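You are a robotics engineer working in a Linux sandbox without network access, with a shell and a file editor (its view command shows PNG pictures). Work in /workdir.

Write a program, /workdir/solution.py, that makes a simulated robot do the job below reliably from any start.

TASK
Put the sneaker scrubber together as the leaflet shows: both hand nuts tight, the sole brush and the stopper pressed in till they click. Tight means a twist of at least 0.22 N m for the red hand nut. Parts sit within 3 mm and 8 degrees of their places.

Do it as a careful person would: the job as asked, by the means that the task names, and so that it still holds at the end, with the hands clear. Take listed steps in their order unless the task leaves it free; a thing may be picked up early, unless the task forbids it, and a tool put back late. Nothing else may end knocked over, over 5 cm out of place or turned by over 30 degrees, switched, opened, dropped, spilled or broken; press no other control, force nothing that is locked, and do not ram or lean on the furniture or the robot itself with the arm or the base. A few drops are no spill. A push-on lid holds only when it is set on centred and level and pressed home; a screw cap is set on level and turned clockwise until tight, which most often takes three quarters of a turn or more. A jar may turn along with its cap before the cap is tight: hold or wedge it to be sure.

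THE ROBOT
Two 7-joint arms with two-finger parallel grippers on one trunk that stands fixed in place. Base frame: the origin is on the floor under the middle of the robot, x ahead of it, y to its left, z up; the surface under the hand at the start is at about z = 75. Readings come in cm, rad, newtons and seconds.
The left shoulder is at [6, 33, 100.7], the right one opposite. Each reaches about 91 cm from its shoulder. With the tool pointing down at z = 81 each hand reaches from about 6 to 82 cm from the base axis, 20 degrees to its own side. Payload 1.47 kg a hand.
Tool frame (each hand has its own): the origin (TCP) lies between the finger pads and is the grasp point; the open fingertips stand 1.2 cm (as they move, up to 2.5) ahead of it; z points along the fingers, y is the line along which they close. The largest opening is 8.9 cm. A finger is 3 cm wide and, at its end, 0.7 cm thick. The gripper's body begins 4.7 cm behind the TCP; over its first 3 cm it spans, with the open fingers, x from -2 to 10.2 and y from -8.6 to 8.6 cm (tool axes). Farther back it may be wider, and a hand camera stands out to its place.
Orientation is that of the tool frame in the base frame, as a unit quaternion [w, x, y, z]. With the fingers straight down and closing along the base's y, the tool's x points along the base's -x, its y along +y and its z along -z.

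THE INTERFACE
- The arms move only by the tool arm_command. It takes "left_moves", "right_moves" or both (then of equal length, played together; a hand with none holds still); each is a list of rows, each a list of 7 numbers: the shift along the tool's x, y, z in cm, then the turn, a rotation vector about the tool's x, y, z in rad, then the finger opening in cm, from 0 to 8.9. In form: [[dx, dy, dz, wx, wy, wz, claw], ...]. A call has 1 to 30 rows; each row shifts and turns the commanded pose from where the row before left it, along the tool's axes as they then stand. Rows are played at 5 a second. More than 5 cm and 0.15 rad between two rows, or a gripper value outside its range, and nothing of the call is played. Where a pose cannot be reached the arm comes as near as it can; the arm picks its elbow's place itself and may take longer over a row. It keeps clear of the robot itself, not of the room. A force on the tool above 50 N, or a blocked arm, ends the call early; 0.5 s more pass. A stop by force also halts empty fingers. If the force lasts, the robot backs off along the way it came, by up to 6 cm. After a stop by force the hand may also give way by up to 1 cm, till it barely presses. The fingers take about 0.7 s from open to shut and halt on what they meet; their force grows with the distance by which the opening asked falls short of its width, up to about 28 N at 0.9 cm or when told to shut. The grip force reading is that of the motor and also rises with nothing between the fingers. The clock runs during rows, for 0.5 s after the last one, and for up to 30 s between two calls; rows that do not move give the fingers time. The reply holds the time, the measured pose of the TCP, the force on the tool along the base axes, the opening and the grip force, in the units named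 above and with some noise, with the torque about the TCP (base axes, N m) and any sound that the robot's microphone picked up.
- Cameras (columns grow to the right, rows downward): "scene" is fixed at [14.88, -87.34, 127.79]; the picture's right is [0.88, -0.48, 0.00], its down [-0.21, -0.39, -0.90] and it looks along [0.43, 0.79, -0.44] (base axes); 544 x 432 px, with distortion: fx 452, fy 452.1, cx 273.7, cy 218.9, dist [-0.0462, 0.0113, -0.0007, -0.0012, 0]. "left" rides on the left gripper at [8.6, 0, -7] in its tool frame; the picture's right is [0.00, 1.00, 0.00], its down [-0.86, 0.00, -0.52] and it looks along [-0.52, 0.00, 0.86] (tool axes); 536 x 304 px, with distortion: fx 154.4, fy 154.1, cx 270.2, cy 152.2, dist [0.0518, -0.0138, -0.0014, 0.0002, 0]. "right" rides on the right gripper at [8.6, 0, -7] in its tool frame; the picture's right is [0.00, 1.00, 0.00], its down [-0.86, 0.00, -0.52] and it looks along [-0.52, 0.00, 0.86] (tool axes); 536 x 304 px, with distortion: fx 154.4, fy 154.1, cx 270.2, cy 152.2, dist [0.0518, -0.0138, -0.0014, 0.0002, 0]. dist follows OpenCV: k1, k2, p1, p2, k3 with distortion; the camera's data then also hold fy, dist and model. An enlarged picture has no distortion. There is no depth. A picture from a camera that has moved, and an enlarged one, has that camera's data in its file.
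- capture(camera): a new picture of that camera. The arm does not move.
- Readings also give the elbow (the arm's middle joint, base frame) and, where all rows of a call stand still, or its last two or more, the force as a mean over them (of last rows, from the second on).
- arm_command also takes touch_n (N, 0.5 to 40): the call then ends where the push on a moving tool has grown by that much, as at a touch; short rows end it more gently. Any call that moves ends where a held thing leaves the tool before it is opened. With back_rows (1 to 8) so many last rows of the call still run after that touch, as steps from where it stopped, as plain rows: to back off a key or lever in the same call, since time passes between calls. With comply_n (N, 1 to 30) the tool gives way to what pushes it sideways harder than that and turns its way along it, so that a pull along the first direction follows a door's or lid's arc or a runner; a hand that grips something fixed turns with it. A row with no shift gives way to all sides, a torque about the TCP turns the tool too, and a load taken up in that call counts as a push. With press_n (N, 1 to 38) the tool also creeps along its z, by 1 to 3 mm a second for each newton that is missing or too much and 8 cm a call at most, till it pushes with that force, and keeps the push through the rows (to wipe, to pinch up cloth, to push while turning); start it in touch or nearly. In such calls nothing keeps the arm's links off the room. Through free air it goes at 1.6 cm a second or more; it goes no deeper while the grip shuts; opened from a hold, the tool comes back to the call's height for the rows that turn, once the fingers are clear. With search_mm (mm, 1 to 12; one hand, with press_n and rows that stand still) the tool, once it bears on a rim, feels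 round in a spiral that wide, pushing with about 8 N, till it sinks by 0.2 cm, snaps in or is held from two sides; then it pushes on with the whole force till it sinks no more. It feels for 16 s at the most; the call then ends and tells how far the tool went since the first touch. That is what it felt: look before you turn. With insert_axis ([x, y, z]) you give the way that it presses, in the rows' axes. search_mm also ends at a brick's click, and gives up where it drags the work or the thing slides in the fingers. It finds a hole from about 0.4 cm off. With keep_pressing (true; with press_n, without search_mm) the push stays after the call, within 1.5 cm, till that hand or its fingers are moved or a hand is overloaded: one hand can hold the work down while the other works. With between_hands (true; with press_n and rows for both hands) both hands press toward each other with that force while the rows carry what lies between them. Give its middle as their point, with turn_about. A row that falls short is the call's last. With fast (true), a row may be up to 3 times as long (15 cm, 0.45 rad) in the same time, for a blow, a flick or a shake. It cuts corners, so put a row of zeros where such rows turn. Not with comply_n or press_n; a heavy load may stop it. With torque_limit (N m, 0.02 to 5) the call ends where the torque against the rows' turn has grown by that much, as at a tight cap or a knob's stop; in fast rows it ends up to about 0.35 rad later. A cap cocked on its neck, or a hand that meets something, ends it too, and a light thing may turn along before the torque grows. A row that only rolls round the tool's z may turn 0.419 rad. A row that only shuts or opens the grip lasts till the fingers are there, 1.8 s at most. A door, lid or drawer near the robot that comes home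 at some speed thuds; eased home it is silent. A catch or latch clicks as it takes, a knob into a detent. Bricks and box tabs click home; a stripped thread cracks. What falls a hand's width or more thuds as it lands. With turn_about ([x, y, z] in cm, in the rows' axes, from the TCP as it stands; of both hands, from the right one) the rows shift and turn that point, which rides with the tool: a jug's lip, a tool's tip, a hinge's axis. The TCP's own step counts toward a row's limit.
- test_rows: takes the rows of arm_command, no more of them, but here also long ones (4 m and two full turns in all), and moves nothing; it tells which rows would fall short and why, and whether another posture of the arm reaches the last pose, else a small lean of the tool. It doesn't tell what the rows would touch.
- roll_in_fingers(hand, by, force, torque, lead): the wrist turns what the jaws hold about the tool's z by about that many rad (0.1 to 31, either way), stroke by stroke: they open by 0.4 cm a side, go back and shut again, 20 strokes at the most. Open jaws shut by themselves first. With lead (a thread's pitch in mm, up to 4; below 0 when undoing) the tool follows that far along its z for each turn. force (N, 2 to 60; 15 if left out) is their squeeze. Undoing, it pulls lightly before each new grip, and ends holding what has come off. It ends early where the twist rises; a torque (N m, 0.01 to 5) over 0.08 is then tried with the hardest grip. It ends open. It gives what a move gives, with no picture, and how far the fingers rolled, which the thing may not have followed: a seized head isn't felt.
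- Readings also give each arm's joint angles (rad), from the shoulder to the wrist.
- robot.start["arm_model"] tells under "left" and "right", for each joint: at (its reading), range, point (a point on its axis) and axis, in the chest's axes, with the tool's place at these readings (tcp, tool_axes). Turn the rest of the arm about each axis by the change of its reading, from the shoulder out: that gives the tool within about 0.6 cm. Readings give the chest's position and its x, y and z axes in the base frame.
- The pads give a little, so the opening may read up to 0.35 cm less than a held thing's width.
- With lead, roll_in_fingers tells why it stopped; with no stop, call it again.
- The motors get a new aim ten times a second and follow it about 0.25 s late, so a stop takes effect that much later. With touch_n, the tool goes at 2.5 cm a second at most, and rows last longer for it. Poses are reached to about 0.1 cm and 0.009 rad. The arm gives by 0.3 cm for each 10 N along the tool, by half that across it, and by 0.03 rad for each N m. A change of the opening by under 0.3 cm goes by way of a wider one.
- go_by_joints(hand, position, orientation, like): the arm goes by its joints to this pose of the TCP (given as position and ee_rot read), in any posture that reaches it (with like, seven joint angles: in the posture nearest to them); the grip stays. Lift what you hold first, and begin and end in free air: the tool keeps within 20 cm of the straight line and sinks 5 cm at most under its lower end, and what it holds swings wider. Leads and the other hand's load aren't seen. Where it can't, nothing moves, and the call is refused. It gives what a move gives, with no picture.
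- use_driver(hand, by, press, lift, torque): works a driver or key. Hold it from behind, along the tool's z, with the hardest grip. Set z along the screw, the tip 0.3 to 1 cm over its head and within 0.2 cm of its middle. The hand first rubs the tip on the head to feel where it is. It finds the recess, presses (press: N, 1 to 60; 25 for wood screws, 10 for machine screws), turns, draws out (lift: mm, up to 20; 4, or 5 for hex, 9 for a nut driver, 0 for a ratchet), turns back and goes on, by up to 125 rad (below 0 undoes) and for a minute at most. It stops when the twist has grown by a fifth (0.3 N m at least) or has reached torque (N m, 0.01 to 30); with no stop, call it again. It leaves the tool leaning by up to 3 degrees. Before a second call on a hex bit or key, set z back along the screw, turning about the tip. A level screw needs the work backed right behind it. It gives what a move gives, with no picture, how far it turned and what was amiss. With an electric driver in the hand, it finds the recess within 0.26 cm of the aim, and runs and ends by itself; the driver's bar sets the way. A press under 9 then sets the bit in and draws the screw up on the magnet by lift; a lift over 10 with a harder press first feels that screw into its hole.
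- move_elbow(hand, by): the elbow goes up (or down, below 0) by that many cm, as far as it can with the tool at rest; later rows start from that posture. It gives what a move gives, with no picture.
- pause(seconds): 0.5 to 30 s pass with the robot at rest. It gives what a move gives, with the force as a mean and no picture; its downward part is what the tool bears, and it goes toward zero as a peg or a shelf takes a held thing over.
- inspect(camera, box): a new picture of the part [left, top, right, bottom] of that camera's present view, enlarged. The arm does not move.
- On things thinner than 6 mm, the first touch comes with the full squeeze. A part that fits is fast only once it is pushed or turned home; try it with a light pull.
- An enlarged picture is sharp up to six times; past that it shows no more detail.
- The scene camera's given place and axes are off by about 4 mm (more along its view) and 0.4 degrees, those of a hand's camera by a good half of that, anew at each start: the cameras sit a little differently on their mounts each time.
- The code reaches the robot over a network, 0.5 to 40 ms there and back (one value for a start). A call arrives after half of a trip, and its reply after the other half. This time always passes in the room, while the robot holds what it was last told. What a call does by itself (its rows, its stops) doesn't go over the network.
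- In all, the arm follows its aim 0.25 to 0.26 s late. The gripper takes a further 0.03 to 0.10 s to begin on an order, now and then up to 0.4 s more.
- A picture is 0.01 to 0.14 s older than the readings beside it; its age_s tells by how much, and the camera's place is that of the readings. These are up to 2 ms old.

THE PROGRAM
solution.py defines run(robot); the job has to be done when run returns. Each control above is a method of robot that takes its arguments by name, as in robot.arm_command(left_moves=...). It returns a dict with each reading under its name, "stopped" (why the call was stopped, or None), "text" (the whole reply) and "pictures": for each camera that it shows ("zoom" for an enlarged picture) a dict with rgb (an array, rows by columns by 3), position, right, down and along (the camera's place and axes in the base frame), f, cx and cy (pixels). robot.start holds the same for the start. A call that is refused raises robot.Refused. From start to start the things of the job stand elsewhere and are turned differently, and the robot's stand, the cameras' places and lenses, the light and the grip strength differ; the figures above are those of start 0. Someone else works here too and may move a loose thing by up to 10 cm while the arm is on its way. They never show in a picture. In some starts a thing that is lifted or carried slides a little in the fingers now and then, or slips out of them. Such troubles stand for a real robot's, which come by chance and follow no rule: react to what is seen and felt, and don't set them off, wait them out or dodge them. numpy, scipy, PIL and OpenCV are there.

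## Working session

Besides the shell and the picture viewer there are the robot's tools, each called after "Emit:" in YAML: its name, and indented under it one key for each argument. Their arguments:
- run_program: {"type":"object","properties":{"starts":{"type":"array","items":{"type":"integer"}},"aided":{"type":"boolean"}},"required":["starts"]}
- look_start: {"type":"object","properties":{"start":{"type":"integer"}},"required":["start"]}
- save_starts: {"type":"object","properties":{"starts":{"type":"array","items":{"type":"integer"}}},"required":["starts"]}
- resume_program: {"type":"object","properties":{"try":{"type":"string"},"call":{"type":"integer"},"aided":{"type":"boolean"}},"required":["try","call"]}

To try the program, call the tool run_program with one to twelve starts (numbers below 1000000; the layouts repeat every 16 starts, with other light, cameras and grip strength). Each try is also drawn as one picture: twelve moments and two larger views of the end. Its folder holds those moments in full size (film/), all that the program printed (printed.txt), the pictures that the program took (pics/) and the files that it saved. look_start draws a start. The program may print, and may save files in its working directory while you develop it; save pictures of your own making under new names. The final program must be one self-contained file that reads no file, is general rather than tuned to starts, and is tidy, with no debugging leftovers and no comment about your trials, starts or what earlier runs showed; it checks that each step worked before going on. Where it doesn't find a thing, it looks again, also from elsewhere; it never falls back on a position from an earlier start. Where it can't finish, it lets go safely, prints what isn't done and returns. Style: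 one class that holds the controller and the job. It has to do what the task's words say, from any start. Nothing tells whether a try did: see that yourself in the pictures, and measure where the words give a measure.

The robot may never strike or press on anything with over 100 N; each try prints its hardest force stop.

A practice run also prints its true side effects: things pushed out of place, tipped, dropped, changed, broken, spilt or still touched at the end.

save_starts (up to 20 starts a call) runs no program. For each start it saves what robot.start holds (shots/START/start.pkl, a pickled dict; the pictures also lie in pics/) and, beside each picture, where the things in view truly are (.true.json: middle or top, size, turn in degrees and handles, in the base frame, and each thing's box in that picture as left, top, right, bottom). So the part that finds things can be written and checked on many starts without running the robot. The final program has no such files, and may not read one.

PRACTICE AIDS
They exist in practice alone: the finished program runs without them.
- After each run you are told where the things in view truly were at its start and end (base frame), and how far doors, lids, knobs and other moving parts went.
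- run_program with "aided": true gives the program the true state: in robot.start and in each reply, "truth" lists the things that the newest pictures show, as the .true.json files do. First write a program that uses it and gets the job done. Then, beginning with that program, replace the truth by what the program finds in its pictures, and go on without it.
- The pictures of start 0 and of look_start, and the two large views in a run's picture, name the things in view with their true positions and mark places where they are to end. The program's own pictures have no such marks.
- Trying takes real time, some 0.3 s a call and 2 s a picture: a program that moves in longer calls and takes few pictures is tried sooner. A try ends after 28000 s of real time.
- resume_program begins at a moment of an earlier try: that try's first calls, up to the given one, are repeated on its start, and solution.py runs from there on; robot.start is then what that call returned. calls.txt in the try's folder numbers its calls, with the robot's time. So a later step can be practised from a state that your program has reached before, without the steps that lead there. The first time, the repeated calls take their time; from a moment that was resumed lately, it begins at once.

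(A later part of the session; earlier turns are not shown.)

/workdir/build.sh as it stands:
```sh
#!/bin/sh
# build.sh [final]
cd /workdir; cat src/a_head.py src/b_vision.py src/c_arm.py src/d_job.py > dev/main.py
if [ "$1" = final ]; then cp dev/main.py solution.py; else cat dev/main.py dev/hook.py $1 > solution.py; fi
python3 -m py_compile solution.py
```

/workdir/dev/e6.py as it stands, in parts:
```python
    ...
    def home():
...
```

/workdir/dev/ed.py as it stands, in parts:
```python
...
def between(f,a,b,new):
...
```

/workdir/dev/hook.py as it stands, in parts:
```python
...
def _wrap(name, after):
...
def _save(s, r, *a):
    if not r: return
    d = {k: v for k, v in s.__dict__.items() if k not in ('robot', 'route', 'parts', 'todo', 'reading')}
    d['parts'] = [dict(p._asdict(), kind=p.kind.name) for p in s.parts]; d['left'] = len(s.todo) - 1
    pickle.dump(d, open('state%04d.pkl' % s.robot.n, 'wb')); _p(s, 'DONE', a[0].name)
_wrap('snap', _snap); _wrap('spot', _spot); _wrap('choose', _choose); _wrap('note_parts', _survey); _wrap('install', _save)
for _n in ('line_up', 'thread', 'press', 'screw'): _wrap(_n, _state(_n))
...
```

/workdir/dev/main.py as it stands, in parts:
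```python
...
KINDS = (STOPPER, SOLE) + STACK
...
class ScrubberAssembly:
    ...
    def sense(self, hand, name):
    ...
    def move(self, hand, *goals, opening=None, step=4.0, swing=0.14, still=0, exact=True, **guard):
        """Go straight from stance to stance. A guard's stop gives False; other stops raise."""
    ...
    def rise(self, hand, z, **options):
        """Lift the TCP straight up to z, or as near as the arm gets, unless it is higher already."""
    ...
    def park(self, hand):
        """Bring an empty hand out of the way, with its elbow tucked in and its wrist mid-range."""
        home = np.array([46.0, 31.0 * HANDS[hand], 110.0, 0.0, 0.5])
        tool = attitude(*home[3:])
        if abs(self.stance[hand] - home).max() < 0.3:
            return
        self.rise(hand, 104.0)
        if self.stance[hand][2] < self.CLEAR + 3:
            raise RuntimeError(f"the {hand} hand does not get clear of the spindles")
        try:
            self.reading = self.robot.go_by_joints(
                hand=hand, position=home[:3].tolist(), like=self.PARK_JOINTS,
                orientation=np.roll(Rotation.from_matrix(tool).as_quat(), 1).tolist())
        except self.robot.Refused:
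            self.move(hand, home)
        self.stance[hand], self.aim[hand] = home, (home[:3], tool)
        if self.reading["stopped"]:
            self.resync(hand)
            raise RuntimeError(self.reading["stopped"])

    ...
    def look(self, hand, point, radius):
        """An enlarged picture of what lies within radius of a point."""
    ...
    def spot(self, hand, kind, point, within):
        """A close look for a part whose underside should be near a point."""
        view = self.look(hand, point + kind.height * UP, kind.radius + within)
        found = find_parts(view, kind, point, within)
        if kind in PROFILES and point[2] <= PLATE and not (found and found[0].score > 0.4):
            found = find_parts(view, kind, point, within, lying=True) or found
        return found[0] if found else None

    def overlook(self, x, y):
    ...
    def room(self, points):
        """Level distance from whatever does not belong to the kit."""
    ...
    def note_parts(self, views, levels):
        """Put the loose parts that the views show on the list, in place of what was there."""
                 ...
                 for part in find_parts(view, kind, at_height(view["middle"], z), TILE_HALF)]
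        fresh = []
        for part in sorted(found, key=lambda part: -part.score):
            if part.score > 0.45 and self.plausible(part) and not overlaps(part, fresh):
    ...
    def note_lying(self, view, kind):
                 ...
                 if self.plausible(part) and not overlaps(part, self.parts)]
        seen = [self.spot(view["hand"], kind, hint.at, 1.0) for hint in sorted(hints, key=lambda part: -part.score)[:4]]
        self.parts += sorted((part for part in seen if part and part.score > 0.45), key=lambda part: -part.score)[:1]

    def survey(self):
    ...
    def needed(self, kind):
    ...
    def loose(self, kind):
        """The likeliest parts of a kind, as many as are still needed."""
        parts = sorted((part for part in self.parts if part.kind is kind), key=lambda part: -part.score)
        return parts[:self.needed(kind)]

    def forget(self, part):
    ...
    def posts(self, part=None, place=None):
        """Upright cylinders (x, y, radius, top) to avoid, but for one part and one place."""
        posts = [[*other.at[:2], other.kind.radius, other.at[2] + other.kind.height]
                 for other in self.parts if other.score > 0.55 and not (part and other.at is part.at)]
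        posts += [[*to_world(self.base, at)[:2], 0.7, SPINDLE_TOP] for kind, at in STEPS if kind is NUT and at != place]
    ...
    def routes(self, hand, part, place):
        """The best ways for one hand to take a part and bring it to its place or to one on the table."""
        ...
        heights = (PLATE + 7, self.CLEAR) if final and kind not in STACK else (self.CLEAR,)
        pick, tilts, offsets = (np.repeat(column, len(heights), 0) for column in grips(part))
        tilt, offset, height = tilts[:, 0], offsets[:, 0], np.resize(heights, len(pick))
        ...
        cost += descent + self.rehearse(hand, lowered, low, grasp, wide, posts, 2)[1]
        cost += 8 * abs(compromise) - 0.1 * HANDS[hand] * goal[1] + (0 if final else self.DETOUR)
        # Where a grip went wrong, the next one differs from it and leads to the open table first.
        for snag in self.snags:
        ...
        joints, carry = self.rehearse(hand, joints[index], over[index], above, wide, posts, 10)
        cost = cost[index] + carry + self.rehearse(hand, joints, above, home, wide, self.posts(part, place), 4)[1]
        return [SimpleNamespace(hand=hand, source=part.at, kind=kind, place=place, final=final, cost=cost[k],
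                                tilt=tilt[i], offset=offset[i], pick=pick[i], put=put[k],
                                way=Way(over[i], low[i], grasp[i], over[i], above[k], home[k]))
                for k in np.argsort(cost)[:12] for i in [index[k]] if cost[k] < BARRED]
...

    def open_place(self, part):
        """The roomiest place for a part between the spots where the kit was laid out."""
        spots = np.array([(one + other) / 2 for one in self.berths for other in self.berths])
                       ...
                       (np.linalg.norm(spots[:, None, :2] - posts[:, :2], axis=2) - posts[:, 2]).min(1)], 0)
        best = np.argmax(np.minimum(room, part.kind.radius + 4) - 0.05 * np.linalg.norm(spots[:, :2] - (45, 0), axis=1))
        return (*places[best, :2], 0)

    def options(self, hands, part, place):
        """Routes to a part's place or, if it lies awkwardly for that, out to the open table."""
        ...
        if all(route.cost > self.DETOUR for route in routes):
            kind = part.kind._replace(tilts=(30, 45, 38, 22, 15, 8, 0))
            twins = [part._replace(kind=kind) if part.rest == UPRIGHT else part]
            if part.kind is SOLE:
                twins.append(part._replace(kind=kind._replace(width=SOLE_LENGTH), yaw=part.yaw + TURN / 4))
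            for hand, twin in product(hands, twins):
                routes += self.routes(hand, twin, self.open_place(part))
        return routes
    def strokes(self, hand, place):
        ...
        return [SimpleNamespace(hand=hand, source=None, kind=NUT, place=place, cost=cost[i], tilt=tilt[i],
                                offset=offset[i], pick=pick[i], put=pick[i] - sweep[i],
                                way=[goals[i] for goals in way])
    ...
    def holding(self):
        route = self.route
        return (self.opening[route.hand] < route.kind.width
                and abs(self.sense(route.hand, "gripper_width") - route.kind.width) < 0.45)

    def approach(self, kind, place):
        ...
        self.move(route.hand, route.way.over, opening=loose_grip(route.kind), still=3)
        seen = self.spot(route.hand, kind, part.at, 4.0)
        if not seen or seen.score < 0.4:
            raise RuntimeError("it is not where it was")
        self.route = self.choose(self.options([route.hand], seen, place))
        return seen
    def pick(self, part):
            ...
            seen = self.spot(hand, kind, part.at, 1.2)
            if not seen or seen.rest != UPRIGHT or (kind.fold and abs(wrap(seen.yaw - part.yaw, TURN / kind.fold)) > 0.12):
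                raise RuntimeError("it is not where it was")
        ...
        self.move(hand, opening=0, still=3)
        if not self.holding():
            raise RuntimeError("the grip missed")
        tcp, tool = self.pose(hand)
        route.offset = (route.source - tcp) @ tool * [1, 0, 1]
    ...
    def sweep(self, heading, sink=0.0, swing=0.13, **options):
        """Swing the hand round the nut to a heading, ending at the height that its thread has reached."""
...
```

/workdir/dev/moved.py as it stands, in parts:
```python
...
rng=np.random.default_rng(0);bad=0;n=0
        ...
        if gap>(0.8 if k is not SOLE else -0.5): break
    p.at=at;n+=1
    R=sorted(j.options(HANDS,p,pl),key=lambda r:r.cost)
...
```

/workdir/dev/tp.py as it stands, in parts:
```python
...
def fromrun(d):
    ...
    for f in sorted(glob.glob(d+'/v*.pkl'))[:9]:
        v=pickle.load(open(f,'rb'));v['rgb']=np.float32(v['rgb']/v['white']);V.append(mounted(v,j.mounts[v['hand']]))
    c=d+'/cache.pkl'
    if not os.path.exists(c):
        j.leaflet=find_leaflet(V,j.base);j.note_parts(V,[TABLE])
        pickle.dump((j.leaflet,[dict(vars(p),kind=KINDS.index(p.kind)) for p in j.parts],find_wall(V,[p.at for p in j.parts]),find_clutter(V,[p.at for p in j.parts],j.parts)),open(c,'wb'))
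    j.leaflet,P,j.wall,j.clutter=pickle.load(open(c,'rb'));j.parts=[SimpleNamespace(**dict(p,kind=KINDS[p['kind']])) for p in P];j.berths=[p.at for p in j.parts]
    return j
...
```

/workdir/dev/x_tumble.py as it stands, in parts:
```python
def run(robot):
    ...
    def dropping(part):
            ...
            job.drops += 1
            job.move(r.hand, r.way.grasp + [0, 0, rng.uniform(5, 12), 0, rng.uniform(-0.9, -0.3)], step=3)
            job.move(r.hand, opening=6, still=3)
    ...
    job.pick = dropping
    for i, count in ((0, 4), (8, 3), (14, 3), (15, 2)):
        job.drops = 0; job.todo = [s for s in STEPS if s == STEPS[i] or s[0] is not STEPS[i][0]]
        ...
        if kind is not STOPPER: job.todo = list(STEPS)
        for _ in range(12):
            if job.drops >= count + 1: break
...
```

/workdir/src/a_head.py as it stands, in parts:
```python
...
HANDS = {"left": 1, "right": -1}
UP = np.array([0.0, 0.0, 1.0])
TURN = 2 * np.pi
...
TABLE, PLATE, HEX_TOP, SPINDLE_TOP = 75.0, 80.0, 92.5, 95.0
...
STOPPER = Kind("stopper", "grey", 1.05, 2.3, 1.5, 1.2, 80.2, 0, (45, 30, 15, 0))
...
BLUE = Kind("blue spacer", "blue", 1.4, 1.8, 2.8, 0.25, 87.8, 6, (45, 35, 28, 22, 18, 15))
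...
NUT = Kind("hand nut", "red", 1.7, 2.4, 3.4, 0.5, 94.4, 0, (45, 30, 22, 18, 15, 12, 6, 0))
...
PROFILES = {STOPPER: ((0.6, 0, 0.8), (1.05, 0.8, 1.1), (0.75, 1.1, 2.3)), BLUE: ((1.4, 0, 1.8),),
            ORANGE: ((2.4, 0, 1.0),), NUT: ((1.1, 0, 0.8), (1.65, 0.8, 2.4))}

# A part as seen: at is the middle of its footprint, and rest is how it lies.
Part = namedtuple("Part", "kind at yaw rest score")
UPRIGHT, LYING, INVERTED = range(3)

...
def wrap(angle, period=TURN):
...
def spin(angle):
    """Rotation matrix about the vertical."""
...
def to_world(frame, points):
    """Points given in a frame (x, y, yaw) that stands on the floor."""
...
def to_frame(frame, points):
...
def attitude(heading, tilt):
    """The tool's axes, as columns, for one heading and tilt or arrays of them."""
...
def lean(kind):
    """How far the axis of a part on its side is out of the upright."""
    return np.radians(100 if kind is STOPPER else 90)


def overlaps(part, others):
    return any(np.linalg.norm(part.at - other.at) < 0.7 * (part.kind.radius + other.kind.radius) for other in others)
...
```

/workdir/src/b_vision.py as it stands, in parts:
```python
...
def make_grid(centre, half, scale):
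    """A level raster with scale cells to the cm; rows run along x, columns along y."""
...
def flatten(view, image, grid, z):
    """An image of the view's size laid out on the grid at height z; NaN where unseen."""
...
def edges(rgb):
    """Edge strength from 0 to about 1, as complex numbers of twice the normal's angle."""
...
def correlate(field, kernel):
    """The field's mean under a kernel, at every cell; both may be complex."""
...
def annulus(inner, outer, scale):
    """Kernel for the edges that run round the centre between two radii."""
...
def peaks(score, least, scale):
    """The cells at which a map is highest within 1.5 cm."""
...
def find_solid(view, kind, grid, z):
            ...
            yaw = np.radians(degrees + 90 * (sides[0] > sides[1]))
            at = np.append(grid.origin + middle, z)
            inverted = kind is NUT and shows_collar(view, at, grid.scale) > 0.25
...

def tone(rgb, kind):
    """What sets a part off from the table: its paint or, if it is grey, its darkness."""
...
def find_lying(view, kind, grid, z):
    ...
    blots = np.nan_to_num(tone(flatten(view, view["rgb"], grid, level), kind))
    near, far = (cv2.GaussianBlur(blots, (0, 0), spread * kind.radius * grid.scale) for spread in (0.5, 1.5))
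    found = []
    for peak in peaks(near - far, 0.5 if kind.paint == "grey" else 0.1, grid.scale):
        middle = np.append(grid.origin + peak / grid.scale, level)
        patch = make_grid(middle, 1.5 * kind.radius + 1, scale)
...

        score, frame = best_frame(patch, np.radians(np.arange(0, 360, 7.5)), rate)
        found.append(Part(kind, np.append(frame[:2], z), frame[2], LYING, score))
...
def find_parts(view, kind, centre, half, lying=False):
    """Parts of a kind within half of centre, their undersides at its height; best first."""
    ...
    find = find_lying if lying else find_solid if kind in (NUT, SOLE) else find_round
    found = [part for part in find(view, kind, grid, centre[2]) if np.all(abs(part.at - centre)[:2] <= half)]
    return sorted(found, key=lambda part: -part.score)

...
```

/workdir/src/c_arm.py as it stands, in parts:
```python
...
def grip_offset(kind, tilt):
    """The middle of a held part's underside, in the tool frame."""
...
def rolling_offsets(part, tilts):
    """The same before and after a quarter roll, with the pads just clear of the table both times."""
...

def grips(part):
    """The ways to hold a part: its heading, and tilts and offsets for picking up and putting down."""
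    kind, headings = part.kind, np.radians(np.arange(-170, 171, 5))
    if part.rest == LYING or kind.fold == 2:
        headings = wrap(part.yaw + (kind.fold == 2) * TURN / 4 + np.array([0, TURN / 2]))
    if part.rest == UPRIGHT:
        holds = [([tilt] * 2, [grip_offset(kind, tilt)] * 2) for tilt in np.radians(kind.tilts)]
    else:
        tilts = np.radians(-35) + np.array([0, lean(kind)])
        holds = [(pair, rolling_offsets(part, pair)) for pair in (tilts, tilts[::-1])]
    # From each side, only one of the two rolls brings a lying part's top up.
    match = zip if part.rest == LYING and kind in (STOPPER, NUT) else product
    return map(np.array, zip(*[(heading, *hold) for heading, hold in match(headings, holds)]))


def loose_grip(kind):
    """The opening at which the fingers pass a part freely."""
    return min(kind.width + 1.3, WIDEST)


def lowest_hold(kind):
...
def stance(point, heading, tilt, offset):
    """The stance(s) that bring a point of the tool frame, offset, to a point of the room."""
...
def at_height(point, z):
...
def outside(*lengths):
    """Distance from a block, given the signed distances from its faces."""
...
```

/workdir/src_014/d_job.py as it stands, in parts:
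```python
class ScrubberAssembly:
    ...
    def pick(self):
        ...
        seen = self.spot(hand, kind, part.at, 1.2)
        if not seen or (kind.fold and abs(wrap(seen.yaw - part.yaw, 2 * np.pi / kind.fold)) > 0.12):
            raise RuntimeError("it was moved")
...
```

```bash
cd /workdir; python3 - <<'E'
import sys; sys.path.insert(0,'.')
from dev.ed import *
A,B,C='src/a_head.py','src/b_vision.py','src/c_arm.py'
sub(A,('''NUT: ((1.1, 0, 0.8), (1.65, 0.8, 2.4))}
''','''NUT: ((1.1, 0, 0.8), (1.65, 0.8, 2.4))}

# Parts that fit only one way up: the radii of the circles on their undersides.
UNDERSIDES = {STOPPER: (0.54,), NUT: (0.42, 1.1)}
'''),('100 if kind is STOPPER else 90','100 if kind.name == STOPPER.name else 90'))
between(B,'            at = np.append(grid.origin + middle, z)','def tone','''            found.append(Part(kind, np.append(grid.origin + middle, z), yaw, UPRIGHT, score))
    return found


def shows_underside(view, part):
    """Whether a close look at a standing part finds it upside down."""
    kind, scale = part.kind, 26
    field = edges(flatten(view, view["rgb"], make_grid(part.at, kind.radius, scale), part.at[2] + kind.height))
    return np.min([correlate(field, annulus(r - 0.02, r + 0.02, scale)) for r in UNDERSIDES[kind]], 0).max() > 0.4


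''')
between(B,'    near, far = (cv2.Gauss','        middle = np.append(grid.origin + peak','''    blots = cv2.morphologyEx(cv2.GaussianBlur(blots, (0, 0), 0.4 * kind.radius * grid.scale), cv2.MORPH_TOPHAT,
                             np.ones((int(4 * kind.radius * grid.scale) | 1,) * 2))
    found = []
    for peak in peaks(blots, 1.0 if kind.paint == "grey" else 0.3, grid.scale):
''')
sub(B,('np.radians(np.arange(0, 360, 7.5)), rate)','np.arange(0, TURN, 2.5 / scale), rate)'))
between(C,'def grips','def loose_grip','''def grips(part):
    """The ways to hold a part, as four arrays.

    They are the hand's heading, its tilts and the part's offsets at picking up and at
    putting down, and the cosine of the angle by which the part then is out of the upright.
    """
    kind, headings = part.kind, np.radians(np.arange(-170, 171, 5))
    if part.rest == LYING or kind.fold == 2:
        headings = wrap(part.yaw + (kind.fold == 2) * TURN / 4 + np.array([0, TURN / 2]))
    holds = [([tilt] * 2, [grip_offset(kind, tilt)] * 2) for tilt in np.radians(kind.tilts)]
    if part.rest != UPRIGHT:
        rolls = np.radians([[-35], [65]]) + lean(kind) * np.array([[0, 1], [0, -1]])
        holds += [(tilts, rolling_offsets(part, tilts)) for tilts in np.vstack([rolls, rolls[:, ::-1]])]
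    pick, tilts, offsets = map(np.array, zip(*[(heading, *hold) for heading, hold in product(headings, holds)]))
    before = {UPRIGHT: 0, LYING: lean(kind) * np.cos(pick - part.yaw), INVERTED: np.pi}[part.rest]
    after = np.cos(before + tilts[:, 0] - tilts[:, 1])
    return pick, tilts, offsets, abs(after) if kind.fold else after


''')
sub(J,('''        self.rise(hand, 104.0)
        if self.stance[hand][2] < self.CLEAR + 3:
            raise''','''        if not self.rise(hand, 104.0):
            # A stretched arm can only rise while it draws in.
            self.move(hand, np.append(at_height(0.85 * self.stance[hand][:3] + 0.15 * home[:3], 104.0),
                                      self.stance[hand][3:]), step=0.5, touch_n=8, exact=False)
        if self.stance[hand][2] < self.CLEAR + 3:
            raise'''),
('''        """A close look for a part whose underside should be near a point."""
        view = self.look(hand, point + kind.height * UP, kind.radius + within)
        found = find_parts(view, kind, point, within)
        if kind in PROFILES and point[2] <= PLATE and not (found and found[0].score > 0.4):
            found = find_parts(view, kind, point, within, lying=True) or found
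        return found[0] if found else None
''','''        """A close look for a standing part whose underside should be near a point."""
        found = find_parts(self.look(hand, point + kind.height * UP, kind.radius + within), kind, point, within)
        return found[0] if found else None

    def examine(self, hand, kind, point, within):
        """A close look for a loose part near a point, whichever way up it is."""
        view = self.look(hand, point + kind.height * UP, kind.radius + within)
        found = [part for lying in {False, kind in PROFILES} for part in find_parts(view, kind, point, within, lying)]
        part = max((part for part in found if part.score > 0.42), key=lambda part: part.score, default=None)
        if part and part.rest == UPRIGHT and kind in UNDERSIDES and shows_underside(view, part):
            return part._replace(rest=INVERTED)
        return part
'''),
('''        seen = [self.spot(view["hand"], kind, hint.at, 1.0) for hint in sorted(hints, key=lambda part: -part.score)[:4]]
        self.parts += sorted((part for part in seen if part and part.score > 0.45), key=lambda part: -part.score)[:1]
''','''        seen = [self.examine(view["hand"], kind, hint.at, 1.0) for hint in best_first(hints)[:4]]
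        self.parts += best_first(part for part in seen if part and part.score > 0.45)[:1]
'''),
('''        part = max((part for part in found if part.score > 0.42), key=lambda part: part.score, default=None)
''','''        part = next((part for part in best_first(found) if part.score > 0.4), None)
'''),
('for part in sorted(found, key=lambda part: -part.score):','for part in best_first(found):'),
('''        parts = sorted((part for part in self.parts if part.kind is kind), key=lambda part: -part.score)
        return parts[:self.needed(kind)]''','''        return best_first(part for part in self.parts if part.kind is kind)[:self.needed(kind)]'''),
('if other.score > 0.55 and not (part','if not (part'),
('pick, tilts, offsets = (np.repeat','pick, tilts, offsets, righted = (np.repeat'),
("(0 if final else self.DETOUR)\n","(0 if final else self.DETOUR) * (4 - 3 * righted)\n"),
('''            kind = part.kind._replace(tilts=(30, 45, 38, 22, 15, 8, 0))
            twins = [part._replace(kind=kind) if part.rest == UPRIGHT else part]
''','''            kind = part.kind._replace(tilts=(30, 45, 38, 22, 15, 8, 0))
            if part.rest != UPRIGHT:
                kind = kind._replace(width=kind.radius + kind.width / 2, floor=0.15)
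            twins = [part._replace(kind=kind)]
'''),
('''        seen = self.spot(route.hand, kind, part.at, 4.0)
        if not seen or seen.score < 0.4:
            raise RuntimeError("it is not where it was")
''','''        seen = self.examine(route.hand, kind, part.at, 4.0)
        if not seen:
            raise RuntimeError("it is not where it was")
        if seen.rest != part.rest:
            self.parts.append(seen)
            raise RuntimeError("it lies another way up than it seemed from afar")
'''),
('if not seen or seen.rest != UPRIGHT or (kind.fold','if not seen or (kind.fold'),
('''        if not self.holding():
            raise RuntimeError("the grip missed")''','''        if not self.holding():
            self.snags.append(route.way.grasp)
            raise RuntimeError("the grip missed")'''))
sub(B,('''    found = [part for part in find(view, kind, grid, centre[2]) if np.all(abs(part.at - centre)[:2] <= half)]
    return sorted(found, key=lambda part: -part.score)''','''    return best_first(part for part in find(view, kind, grid, centre[2]) if np.all(abs(part.at - centre)[:2] <= half))'''))
sub(A,('def overlaps','''def best_first(parts):
    return sorted(parts, key=lambda part: -part.score)


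def overlaps'''))
sub('dev/tp.py',("v['rgb']=np.float32(v['rgb']/v['white']);V.append","v['rgb']=np.float32(v['rgb']/v['white']);v.setdefault('middle',v['eye']*[1,1,0]-[1,0,0]);V.append"),("c=d+'/cache.pkl'","c=d+'/cache2.pkl'"),("dict(vars(p),","dict(p._asdict(),"),("SimpleNamespace(**dict(p,","Part(**dict(p,"))
sub('dev/moved.py',("p.at=at;n+=1","j.forget(p);p=p._replace(at=at);n+=1"))
E
cat > dev/chain.py <<'E'
from dev.tp import *
from multiprocessing import Pool
def one(a):
    d,seed=a; rng=np.random.default_rng(seed+hash(int(d.split('start')[1]))*100)
    j=fromrun(d);i=rng.choice([0,0,8,9,14,15,14,15])
    for _ in range(i):
        k,pl=j.todo[0];side=to_world(j.base,pl)[1]-j.base[1]
        j.forget(sorted(j.loose(k),key=lambda p:-side*p.at[1])[0]);j.todo.pop(0)
    k,pl=j.todo[0];side=to_world(j.base,pl)[1]-j.base[1];p=sorted(j.loose(k),key=lambda p:-side*p.at[1])[0]
    for _ in range(400):
        at=p.at+rng.uniform(0,1)*(at_height(to_world(j.base,pl),75)-p.at)+rng.uniform(0,10)*spin(rng.uniform(0,7))[:,0]
        a,b,_=to_frame(j.base,at);be,asd,_=to_frame(j.leaflet,at)
        gap=min([outside(abs(a)-14.5,abs(b)-6.5),outside(-be,abs(asd)-21),j.wall-at[1],at[0]-26,90-np.hypot(*at[:2]),j.room(at[None])[0]]+[np.linalg.norm(o.at-at)-o.kind.radius for o in j.parts if o is not p])-k.radius
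        if gap>0.3: break
    j.forget(p);p=p._replace(at=at,yaw=rng.uniform(0,TURN),rest=INVERTED if k is not BLUE and rng.random()<.35 else LYING)
    o=f'{d[-2:]} {k.name[:4]} gap {gap:.1f}'
    for go in range(6):
        o+=f' | {"ULI"[p.rest]} {p.at[:2].round()} {np.degrees(wrap(p.yaw)):.0f}'
        R=sorted(j.options(HANDS,p,pl),key=lambda r:r.cost)
        if not R: return -1,o+' NONE'
        r=R[0]
        if r.final: return go,o
        o+=f' {r.hand[0]} {np.degrees([r.tilt,r.way.home[4]]).round()} c{r.cost:.0f}'
        ax={0:UP,2:-UP,1:Rotation.from_euler('yz',[lean(k),p.yaw]).apply(UP)}[p.rest]
        ax=attitude(*r.way.home[3:])@(ax@attitude(*r.way.grasp[3:]))
        p=p._replace(at=at_height(to_world(j.base,r.place),75),yaw=np.arctan2(ax[1],ax[0])+rng.normal(0,.1),rest=LYING if abs(ax[2])<.5 else UPRIGHT if ax[2]>0 or k.fold else INVERTED)
    return -2,o+' LOOP'
if __name__=='__main__':
    cv2.setNumThreads(1)
    with Pool() as P: R=P.map(one,[(d,s) for s in range(int(sys.argv[1])) for d in sys.argv[2:]],1)
    print(np.unique([r[0] for r in R],return_counts=True))
    for r in [r for r in R if r[0]<0 or r[0]>3][:30]: print(r[1][:260])
E
./build.sh; export OMP_NUM_THREADS=1; RUNS="runs/019_start0 runs/019_start1 runs/019_start2 runs/017_start19 runs/019_start4 runs/018_start37 runs/017_start22 runs/019_start7 runs/018_start24 runs/014_start25 runs/018_start26 runs/016_start27 runs/017_start28 runs/018_start29 runs/017_start30 runs/018_start31"; echo $RUNS > dev/RUNS; time python3 -m dev.chain 6 $RUNS
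```

```text
multiprocessing.pool.RemoteTraceback: 
"""
Traceback (most recent call last):
  File "/workdir/dev/chain.py", line 5, in one
    j=fromrun(d);i=rng.choice([0,0,8,9,14,15,14,15])
  File "/workdir/dev/tp.py", line 37, in fromrun
    st=pickle.load(open(sorted(glob.glob(d+'/state*.pkl'))[0],'rb'));j.base=st['base'];j.mounts=st['mounts']
                        ~~~~~~~~~~~~~~~~~~~~~~~~~~~~~~~~~~^^^
IndexError: list index out of range
"""

The above exception was the direct cause of the following exception:

Traceback (most recent call last):
  File "/workdir/dev/chain.py", line 30, in <module>
    with Pool() as P: R=P.map(one,[(d,s) for s in range(int(sys.argv[1])) for d in sys.argv[2:]],1)
                        ~~~~~^^^^^^^^^^^^^^^^^^^^^^^^^^^^^^^^^^^^^^^^^^^^^^^^^^^^^^^^^^^^^^^^^^^^^^
IndexError: list index out of range

real	1m2.584s
user	1m58.792s
sys	0m3.794s
```

```bash
cd /workdir; export OMP_NUM_THREADS=1; echo "runs/014_start16 runs/018_start33 runs/016_start18 runs/017_start19 runs/018_start36 runs/018_start37 runs/017_start22 runs/014_start23 runs/018_start24 runs/014_start25 runs/018_start26 runs/016_start27 runs/017_start28 runs/018_start29 runs/017_start30 runs/018_start31" > dev/RUNS; time python3 -m dev.chain 6 $(cat dev/RUNS)
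```

```text
(array([-2, -1,  1,  2,  3,  4]), array([12, 24, 34, 22,  2,  2]))
22 stop gap 4.1 | I [ 36. -39.] 144 r [-35.  65.] c72 | L [32. -1.] -20 r [38. 38.] c92 | L [32. -1.] -14 r [38. 38.] c92 | L [32. -1.] -18 r [38. 38.] c92 | L [32. -1.] -14 r [38. 38.] c92 | L [32. -1.] -16 r [38. 38.] c92 LOOP
26 blue gap 0.5 | L [ 69. -22.] 127 NONE
27 stop gap 1.3 | L [57.  1.] 118 NONE
28 stop gap 2.9 | I [ 30. -24.] -50 r [-35.  65.] c76 | L [48. 19.] 9 l [0. 0.] c90 | L [48. 19.] 26 l [8. 8.] c90 | L [48. 19.] 17 l [8. 8.] c90 | L [48. 19.] 16 l [8. 8.] c90 | L [48. 19.] 21 l [8. 8.] c91 LOOP
30 hand gap 2.5 | L [ 78. -15.] 11 NONE
31 hand gap 6.7 | I [43. 17.] -131 l [-25.  65.] c82 | L [36. -3.] -1 r [30. 30.] c81 | L [36. -3.] 11 r [22. 22.] c82 | L [36. -3.] 8 r [22. 22.] c82 | L [36. -3.] 13 l [38. 38.] c82 | L [36. -3.] 20 l [30. 30.] c82 LOOP
19 stop gap 1.0 | L [ 64. -20.] 47 NONE
22 hand gap 3.3 | L [ 44. -46.] -108 r [45. 45.] c82 | L [35. -0.] -45 r [15. 15.] c81 | L [35. -0.] -48 r [15. 15.] c81 | L [35. -0.] -50 r [-25.  65.] c38 | U [35. -0.] 121
24 hand gap 3.6 | L [59. 16.] -0 NONE
26 stop gap 1.1 | L [ 52. -15.] -133 NONE
28 hand gap 2.5 | L [63.  6.] -76 NONE
29 hand gap 13.1 | L [44.  5.] -8 r [45. 45.] c82 | L [47. -1.] -6 r [45. 45.] c82 | L [47. -1.] -7 r [45. 45.] c82 | L [47. -1.] -8 r [45. 45.] c82 | L [47. -1.] -16 r [45. 45.] c81 | L [47. -1.] -11 r [45. 45.] c81 LOOP
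31 blue gap 0.8 | L [ 67. -22.] 112 NONE
33 blue gap 1.9 | L [63. 16.] -157 NONE
18 stop gap 3.3 | L [ 54. -13.] 42 r [15. 15.] c92 | L [42. -4.] 78 r [15. 15.] c91 | L [42. -4.] 83 r [15. 15.] c91 | L [42. -4.] 83 r [15. 15.] c91 | L [42. -4.] 84 r [15. 15.] c91 | L [42. -4.] 76 r [15. 15.] c91 LOOP
37 hand gap 4.0 | I [ 65. -26.] -67 r [ 55. -35.] c83 | L [41.  3.] -27 l [0. 0.] c81 | L [41.  3.] -28 l [0. 0.] c81 | L [41.  3.] -18 l [0. 0.] c81 | L [41.  3.] -15 l [0. 0.] c81 | L [41.  3.] -19 l [0. 0.] c81 LOOP
23 stop gap 0.9 | I [40.  1.] -130 r [45. 45.] c180 | I [37. 18.] -90 r [45. 45.] c153 | I [37. 18.] 126 r [45. 45.] c153 | I [37. 18.] 130 r [45. 45.] c153 | I [37. 18.] 128 r [45. 45.] c153 | I [37. 18.] 113 r [45. 45.] c153 LOOP
27 hand gap 2.1 | L [ 78. -19.] 86 NONE
28 hand gap 1.5 | L [ 41. -16.] -11 r [45. 45.] c90 | L [33. -3.] -13 r [30. 30.] c81 | L [33. -3.] -22 r [38. 38.] c81 | L [33. -3.] -18 r [38. 38.] c81 | L [33. -3.] -19 r [38. 38.] c81 | L [33. -3.] -21 r [38. 38.] c81 LOOP
29 blue gap 0.6 | L [ 72. -16.] 74 NONE
19 stop gap 0.5 | L [ 64. -23.] -39 NONE
24 stop gap 2.2 | I [40. -7.] 20 r [ 65. -35.] c91 | L [ 40. -15.] -90 r [8. 8.] c90 | L [ 40. -15.] -94 r [8. 8.] c90 | L [ 40. -15.] -87 r [8. 8.] c90 | L [ 40. -15.] -91 r [8. 8.] c90 | L [ 40. -15.] -90 r [8. 8.] c90 LOOP
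25 blue gap 1.8 | L [71. -2.] -141 NONE
27 hand gap 0.6 | I [ 80. -16.] -141 NONE
29 hand gap 0.9 | I [ 81. -31.] 93 r [ 55. -35.] c82 | L [48. -4.] -41 r [15. 15.] c81 | L [48. -4.] -43 r [15. 15.] c81 | L [48. -4.] -41 r [15. 15.] c81 | L [48. -4.] -37 r [15. 15.] c81 | L [48. -4.] -28 r [45. 45.] c81 LOOP
31 hand gap 0.9 | L [63.  3.] -138 NONE
19 stop gap 3.3 | I [53. -7.] -115 r [ 65. -35.] c74 | L [46.  1.] 64 l [15. 15.] c92 | L [46.  1.] 60 l [15. 15.] c92 | L [46.  1.] 55 l [-35.  65.] c30 | U [46.  1.] -84
37 stop gap 3.6 | L [71. -2.] 38 NONE
23 stop gap 1.4 | L [41. 11.] 86 NONE
25 blue gap 4.9 | L [74. -0.] -126 NONE
real	1m22.947s
user	2m9.197s
sys	0m2.243s
```

```bash
cd /workdir; export OMP_NUM_THREADS=1; python3 - <<'E'
import sys; sys.path.insert(0,'.')
from dev.ed import *
A,B,C='src/a_head.py','src/b_vision.py','src/c_arm.py'
between(C,'def grips','def loose_grip','''def grips(part):
    """The ways to hold a part, as four arrays.

    They are the hand's heading, its tilts and the part's offsets at picking up and at
    putting down, and where the part's top points if it is put down at heading 0.
    """
    kind, headings = part.kind, np.radians(np.arange(-170, 171, 5))
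    if kind.fold == 2:
        headings = wrap(part.yaw + np.radians([-90, 90]))
    holds = [([tilt] * 2, [grip_offset(kind, tilt)] * 2) for tilt in np.radians(kind.tilts)]
    if part.rest != UPRIGHT:
        rolls = np.radians([[-35], [65]]) + lean(kind) * np.array([[0, 1], [0, -1]])
        holds += [(tilts, rolling_offsets(part, tilts)) for tilts in np.vstack([rolls, rolls[:, ::-1]])]
    pick, tilts, offsets = map(np.array, zip(*[(heading, *hold) for heading, hold in product(headings, holds)]))
    top = Rotation.from_euler("yz", [(0, lean(kind), np.pi)[part.rest], part.yaw]).apply(UP)
    tops = np.einsum("nij,nj->ni", attitude(0, tilts[:, 1]), top @ attitude(pick, tilts[:, 0]))
    if kind.fold:  # either end will do as the top
        tops *= np.sign(tops @ [-1, 0, 3])[:, None]
    return pick, tilts, offsets, tops


''')
sub(J,('offsets, righted =','offsets, tops ='),
(" + (0 if final else self.DETOUR) * (4 - 3 * righted)\n","\n        cost += 0 if final else self.DETOUR * (4 - 3 * tops[:, 2] ** 3)\n"),
('''self.posts(part, place), 4)[1]
''','''self.posts(part, place), 4)[1]
        # A part that stays on its side is easiest to right once its top points at the robot.
        cost += self.DETOUR * (tops[index, 0] * np.cos(put) - tops[index, 1] * np.sin(put))
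'''),
('''tilt=tilt[i], offset=offset[i], pick=pick[i], put=put[k],
''','''rest=part.rest, tilt=tilt[i], offset=offset[i], pick=pick[i], put=put[k],
'''),
('''                                offset=offset[i], pick=pick[i], put=pick[i] - sweep[i],''','''                                rest=UPRIGHT, offset=offset[i], pick=pick[i], put=pick[i] - sweep[i],'''),
('''        return (self.opening[route.hand] < route.kind.width
                and abs(self.sense(route.hand, "gripper_width") - route.kind.width) < 0.45)''',
'''        misfit = abs(self.sense(route.hand, "gripper_width") - route.kind.width)
        return self.opening[route.hand] == 0 and misfit < (0.45 if route.rest == UPRIGHT else 1.3)'''))
E
./build.sh; time python3 -m dev.chain 6 $(cat dev/RUNS)
```

```text
(array([-2, -1,  1,  2]), array([ 3,  4, 53, 36]))
30 hand gap 2.5 | L [ 78. -15.] 11 NONE
23 stop gap 0.9 | I [40.  1.] -130 r [45. 45.] c180 | I [37. 18.] -90 r [45. 45.] c153 | I [37. 18.] 126 r [45. 45.] c153 | I [37. 18.] 130 r [45. 45.] c153 | I [37. 18.] 128 r [45. 45.] c153 | I [37. 18.] 113 r [45. 45.] c153 LOOP
29 blue gap 0.6 | L [ 72. -16.] 74 NONE
27 hand gap 0.6 | I [ 80. -16.] -141 NONE
31 hand gap 0.9 | L [63.  3.] -138 NONE
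23 stop gap 1.4 | L [41. 11.] 86 l [8. 8.] c65 | L [37. 18.] 176 r [45. 45.] c74 | L [37. 18.] 174 r [45. 45.] c74 | L [37. 18.] 167 r [45. 45.] c74 | L [37. 18.] 168 r [45. 45.] c74 | L [37. 18.] 171 r [45. 45.] c74 LOOP
23 stop gap 2.2 | L [39. -4.] 68 l [8. 8.] c64 | L [37. 18.] -171 l [0. 0.] c61 | L [37. 18.] -167 l [0. 0.] c61 | L [37. 18.] -172 l [0. 0.] c61 | L [37. 18.] -171 l [0. 0.] c61 | L [37. 18.] -171 l [0. 0.] c61 LOOP
real	2m5.664s
user	3m6.983s
sys	0m36.356s
```

```bash
cd /workdir; export OMP_NUM_THREADS=1; python3 - <<'E'
import sys; sys.path.insert(0,'.')
from dev.ed import *
sub(J,("np.minimum(room, part.kind.radius + 4) - 0.05 *","np.minimum(room, 8) - 0.07 *"))
E
./build.sh; time python3 -m dev.chain 6 $(cat dev/RUNS)
cat > dev/z8.py <<'E'
from dev.z1 import *
import time
for r,n,k in (('020_start0',61,0),('020_start4',61,0),('020_start4',150,0),('020_start4',156,0),('020_start4',197,0),('020_start0',102,0),('019_start0',56,0),('019_start1',56,0),('019_start2',56,0),('019_start4',56,0),('019_start7',55,0),('019_start10',55,0),('019_start0',337,8),('019_start1',325,8),('019_start4',300,8),('019_start10',300,5),('020_start4',318,5),('020_start7',294,5)):
    try: v=view(r,n)
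    except Exception as e: print(r,n,e); continue
    t=time.process_time(); mid=v['eye']*[1,1,0]+[-1,0,75]
    F=M.find_parts(v,M.KINDS[k],mid,M.TILE_HALF,True)
    print(r,n,M.KINDS[k].name,round(time.process_time()-t,1),[(*p.at[:2].round(1).tolist(),round(float(p.score),2)) for p in F[:6]])
E
python3 -m dev.z8
```

```text
(array([-2, -1,  1,  2]), array([ 6,  6, 51, 33]))
22 stop gap 4.1 | I [ 36. -39.] 144 NONE
30 hand gap 2.5 | L [ 78. -15.] 11 NONE
33 stop gap 1.7 | L [ 60. -18.] -112 l [45. 45.] c118 | L [72. 28.] -93 l [8. 8.] c63 | L [72. 28.] -157 l [22. 22.] c59 | L [72. 28.] 169 l [22. 22.] c59 | L [72. 28.] 178 l [22. 22.] c59 | L [72. 28.] 174 l [22. 22.] c59 LOOP
23 stop gap 0.9 | I [40.  1.] -130 r [45. 45.] c180 | I [37. 18.] -90 r [45. 45.] c153 | I [37. 18.] 126 r [45. 45.] c153 | I [37. 18.] 130 r [45. 45.] c153 | I [37. 18.] 128 r [45. 45.] c153 | I [37. 18.] 113 r [45. 45.] c153 LOOP
29 blue gap 0.6 | L [ 72. -16.] 74 NONE
22 stop gap 2.8 | L [ 38. -23.] 165 NONE
24 stop gap 2.2 | I [40. -7.] 20 l [22. 22.] c140 | I [40. 25.] 108 l [-35.  65.] c115 | L [40. 25.] 36 l [0. 0.] c60 | L [40. 25.] -167 l [0. 0.] c60 | L [40. 25.] -171 l [0. 0.] c60 | L [40. 25.] -170 l [0. 0.] c60 LOOP
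27 hand gap 0.6 | I [ 80. -16.] -141 NONE
31 hand gap 0.9 | L [63.  3.] -138 NONE
23 stop gap 1.4 | L [41. 11.] 86 l [8. 8.] c65 | L [37. 18.] 176 r [45. 45.] c74 | L [37. 18.] 174 r [45. 45.] c74 | L [37. 18.] 167 r [45. 45.] c74 | L [37. 18.] 168 r [45. 45.] c74 | L [37. 18.] 171 r [45. 45.] c74 LOOP
23 stop gap 2.2 | L [39. -4.] 68 l [8. 8.] c64 | L [37. 18.] -171 l [0. 0.] c61 | L [37. 18.] -167 l [0. 0.] c61 | L [37. 18.] -172 l [0. 0.] c61 | L [37. 18.] -171 l [0. 0.] c61 | L [37. 18.] -171 l [0. 0.] c61 LOOP
25 stop gap 1.6 | L [50.  5.] 103 l [22. 22.] c74 | L [60. 28.] 168 l [15. 15.] c59 | L [60. 28.] 167 l [15. 15.] c59 | L [60. 28.] 169 l [15. 15.] c59 | L [60. 28.] 179 l [15. 15.] c59 | L [60. 28.] -177 l [15. 15.] c59 LOOP
020_start0 61 stopper 2.0 [(51.6, -36.4, 0.57), (34.4, -29.0, 0.35)]
020_start4 61 stopper 2.4 [(37.5, -31.1, 0.65), (28.4, -22.0, 0.4)]
020_start4 150 stopper 2.2 [(34.9, -4.8, 0.52), (28.4, -3.0, 0.38), (28.4, -3.0, 0.38)]
020_start4 156 stopper 2.4 [(34.8, -5.0, 0.55), (28.5, 3.8, 0.37), (28.5, 4.7, 0.36)]
020_start4 197 stopper 2.0 [(28.4, -2.9, 0.42), (28.4, -2.9, 0.4)]
020_start0 102 stopper 2.2 [(33.9, 8.2, 0.45)]
019_start0 56 stopper 2.1 [(46.8, -33.3, 0.6), (36.3, -10.6, 0.35)]
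019_start1 56 stopper 3.4 [(57.0, -2.2, 0.46), (63.3, -1.0, 0.45), (68.8, -10.4, 0.37)]
019_start2 56 stopper 2.5 [(56.1, -8.0, 0.59), (61.6, -6.4, 0.46), (51.9, -29.8, 0.39), (56.8, -32.0, 0.38), (65.8, -16.6, 0.36)]
019_start4 56 stopper 2.9 [(44.0, -10.1, 0.57), (48.8, -36.4, 0.42), (51.5, 4.8, 0.4), (47.7, -24.1, 0.38), (51.5, -20.9, 0.37), (47.8, -33.5, 0.36)]
019_start7 55 stopper 2.6 [(44.3, -9.3, 0.49), (38.9, 4.9, 0.43), (47.2, 19.1, 0.38), (32.8, 7.6, 0.37), (50.5, 14.2, 0.36), (49.1, -19.4, 0.35)]
019_start10 55 stopper 8.8 [(53.2, -4.6, 0.49), (60.0, 15.6, 0.38), (60.0, 15.6, 0.37), (57.2, -29.7, 0.36)]
019_start0 337 hand nut 0.7 [(48.4, 26.6, 0.63)]
019_start1 325 hand nut 1.8 [(78.9, -23.6, 0.56)]
019_start4 300 hand nut 0.7 [(34.9, 33.2, 0.63)]
019_start10 300 blue spacer 0.5 [(70.5, -45.3, 0.69)]
020_start4 318 blue spacer 0.1 [(61.0, -39.5, 0.59)]
020_start7 294 blue spacer 0.1 [(64.9, -32.2, 0.64)]
real	1m56.527s
user	3m8.120s
sys	0m35.226s
```

```bash
cd /workdir; export OMP_NUM_THREADS=1; python3 - <<'E'
import sys; sys.path.insert(0,'.')
from dev.ed import *
between(J,'        best = np.argmax(np.minimum(room','    def options','''        merit = np.minimum(room, part.kind.radius + 4) - 0.05 * np.linalg.norm(spots[:, :2] - (45, 0), axis=1)
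        for _ in range(3):
            best = np.argmax(merit)
            if room[best] > part.kind.radius:
                yield (*places[best, :2], 0)
            merit[np.linalg.norm(spots - spots[best], axis=1) < 10] = -np.inf

''')
sub(J,('''    def open_place(self, part):
        """The roomiest place for''','''    def open_places(self, part):
        """The roomiest places for'''),
('''            for hand, twin in product(hands, twins):
                routes += self.routes(hand, twin, self.open_place(part))''','''            for detour in product(hands, twins, self.open_places(part)):
                routes += self.routes(*detour)'''))
E
./build.sh; time python3 -m dev.chain 6 $(cat dev/RUNS)
```

```text
(array([-2, -1,  1,  2,  3]), array([ 1,  6, 56, 32,  1]))
30 hand gap 2.5 | L [ 78. -15.] 11 NONE
37 stop gap 1.8 | L [46. -5.] -116 r [15. 15.] c69 | L [ 44. -34.] -174 NONE
29 blue gap 0.6 | L [ 72. -16.] 74 NONE
27 hand gap 0.6 | I [ 80. -16.] -141 NONE
31 hand gap 0.9 | L [63.  3.] -138 NONE
37 stop gap 3.6 | L [71. -2.] 38 r [22. 22.] c62 | L [ 44. -34.] -177 NONE
23 stop gap 2.2 | L [39. -4.] 68 r [15. 15.] c64 | L [ 34. -34.] -171 r [38. 38.] c59 | L [ 34. -34.] -167 r [38. 38.] c60 | L [ 34. -34.] -172 r [38. 38.] c59 | L [ 34. -34.] -171 r [38. 38.] c59 | L [ 34. -34.] -171 r [38. 38.] c59 LOOP
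real	3m48.909s
user	6m21.509s
sys	1m11.434s
```

```bash
cd /workdir; python3 - <<'E'
import sys; sys.path.insert(0,'.')
from dev.ed import *
sub('dev/x_tumble.py',("rng.uniform(5, 12), 0, rng.uniform(-0.9, -0.3)], step=3)","rng.uniform(4, 8), 0, rng.uniform(-1.3, -0.7)], step=3, exact=False)"),("((0, 4), (8, 3), (14, 3), (15, 2))","((0, 2), (8, 2), (14, 2), (15, 1))"),("range(12)","range(9)"))
sub('dev/hook.py',("_wrap('spot', _spot);","_wrap('spot', _spot); _wrap('examine', _spot);"))
E
./build.sh dev/x_tumble.py
```

```text
(no output)
```

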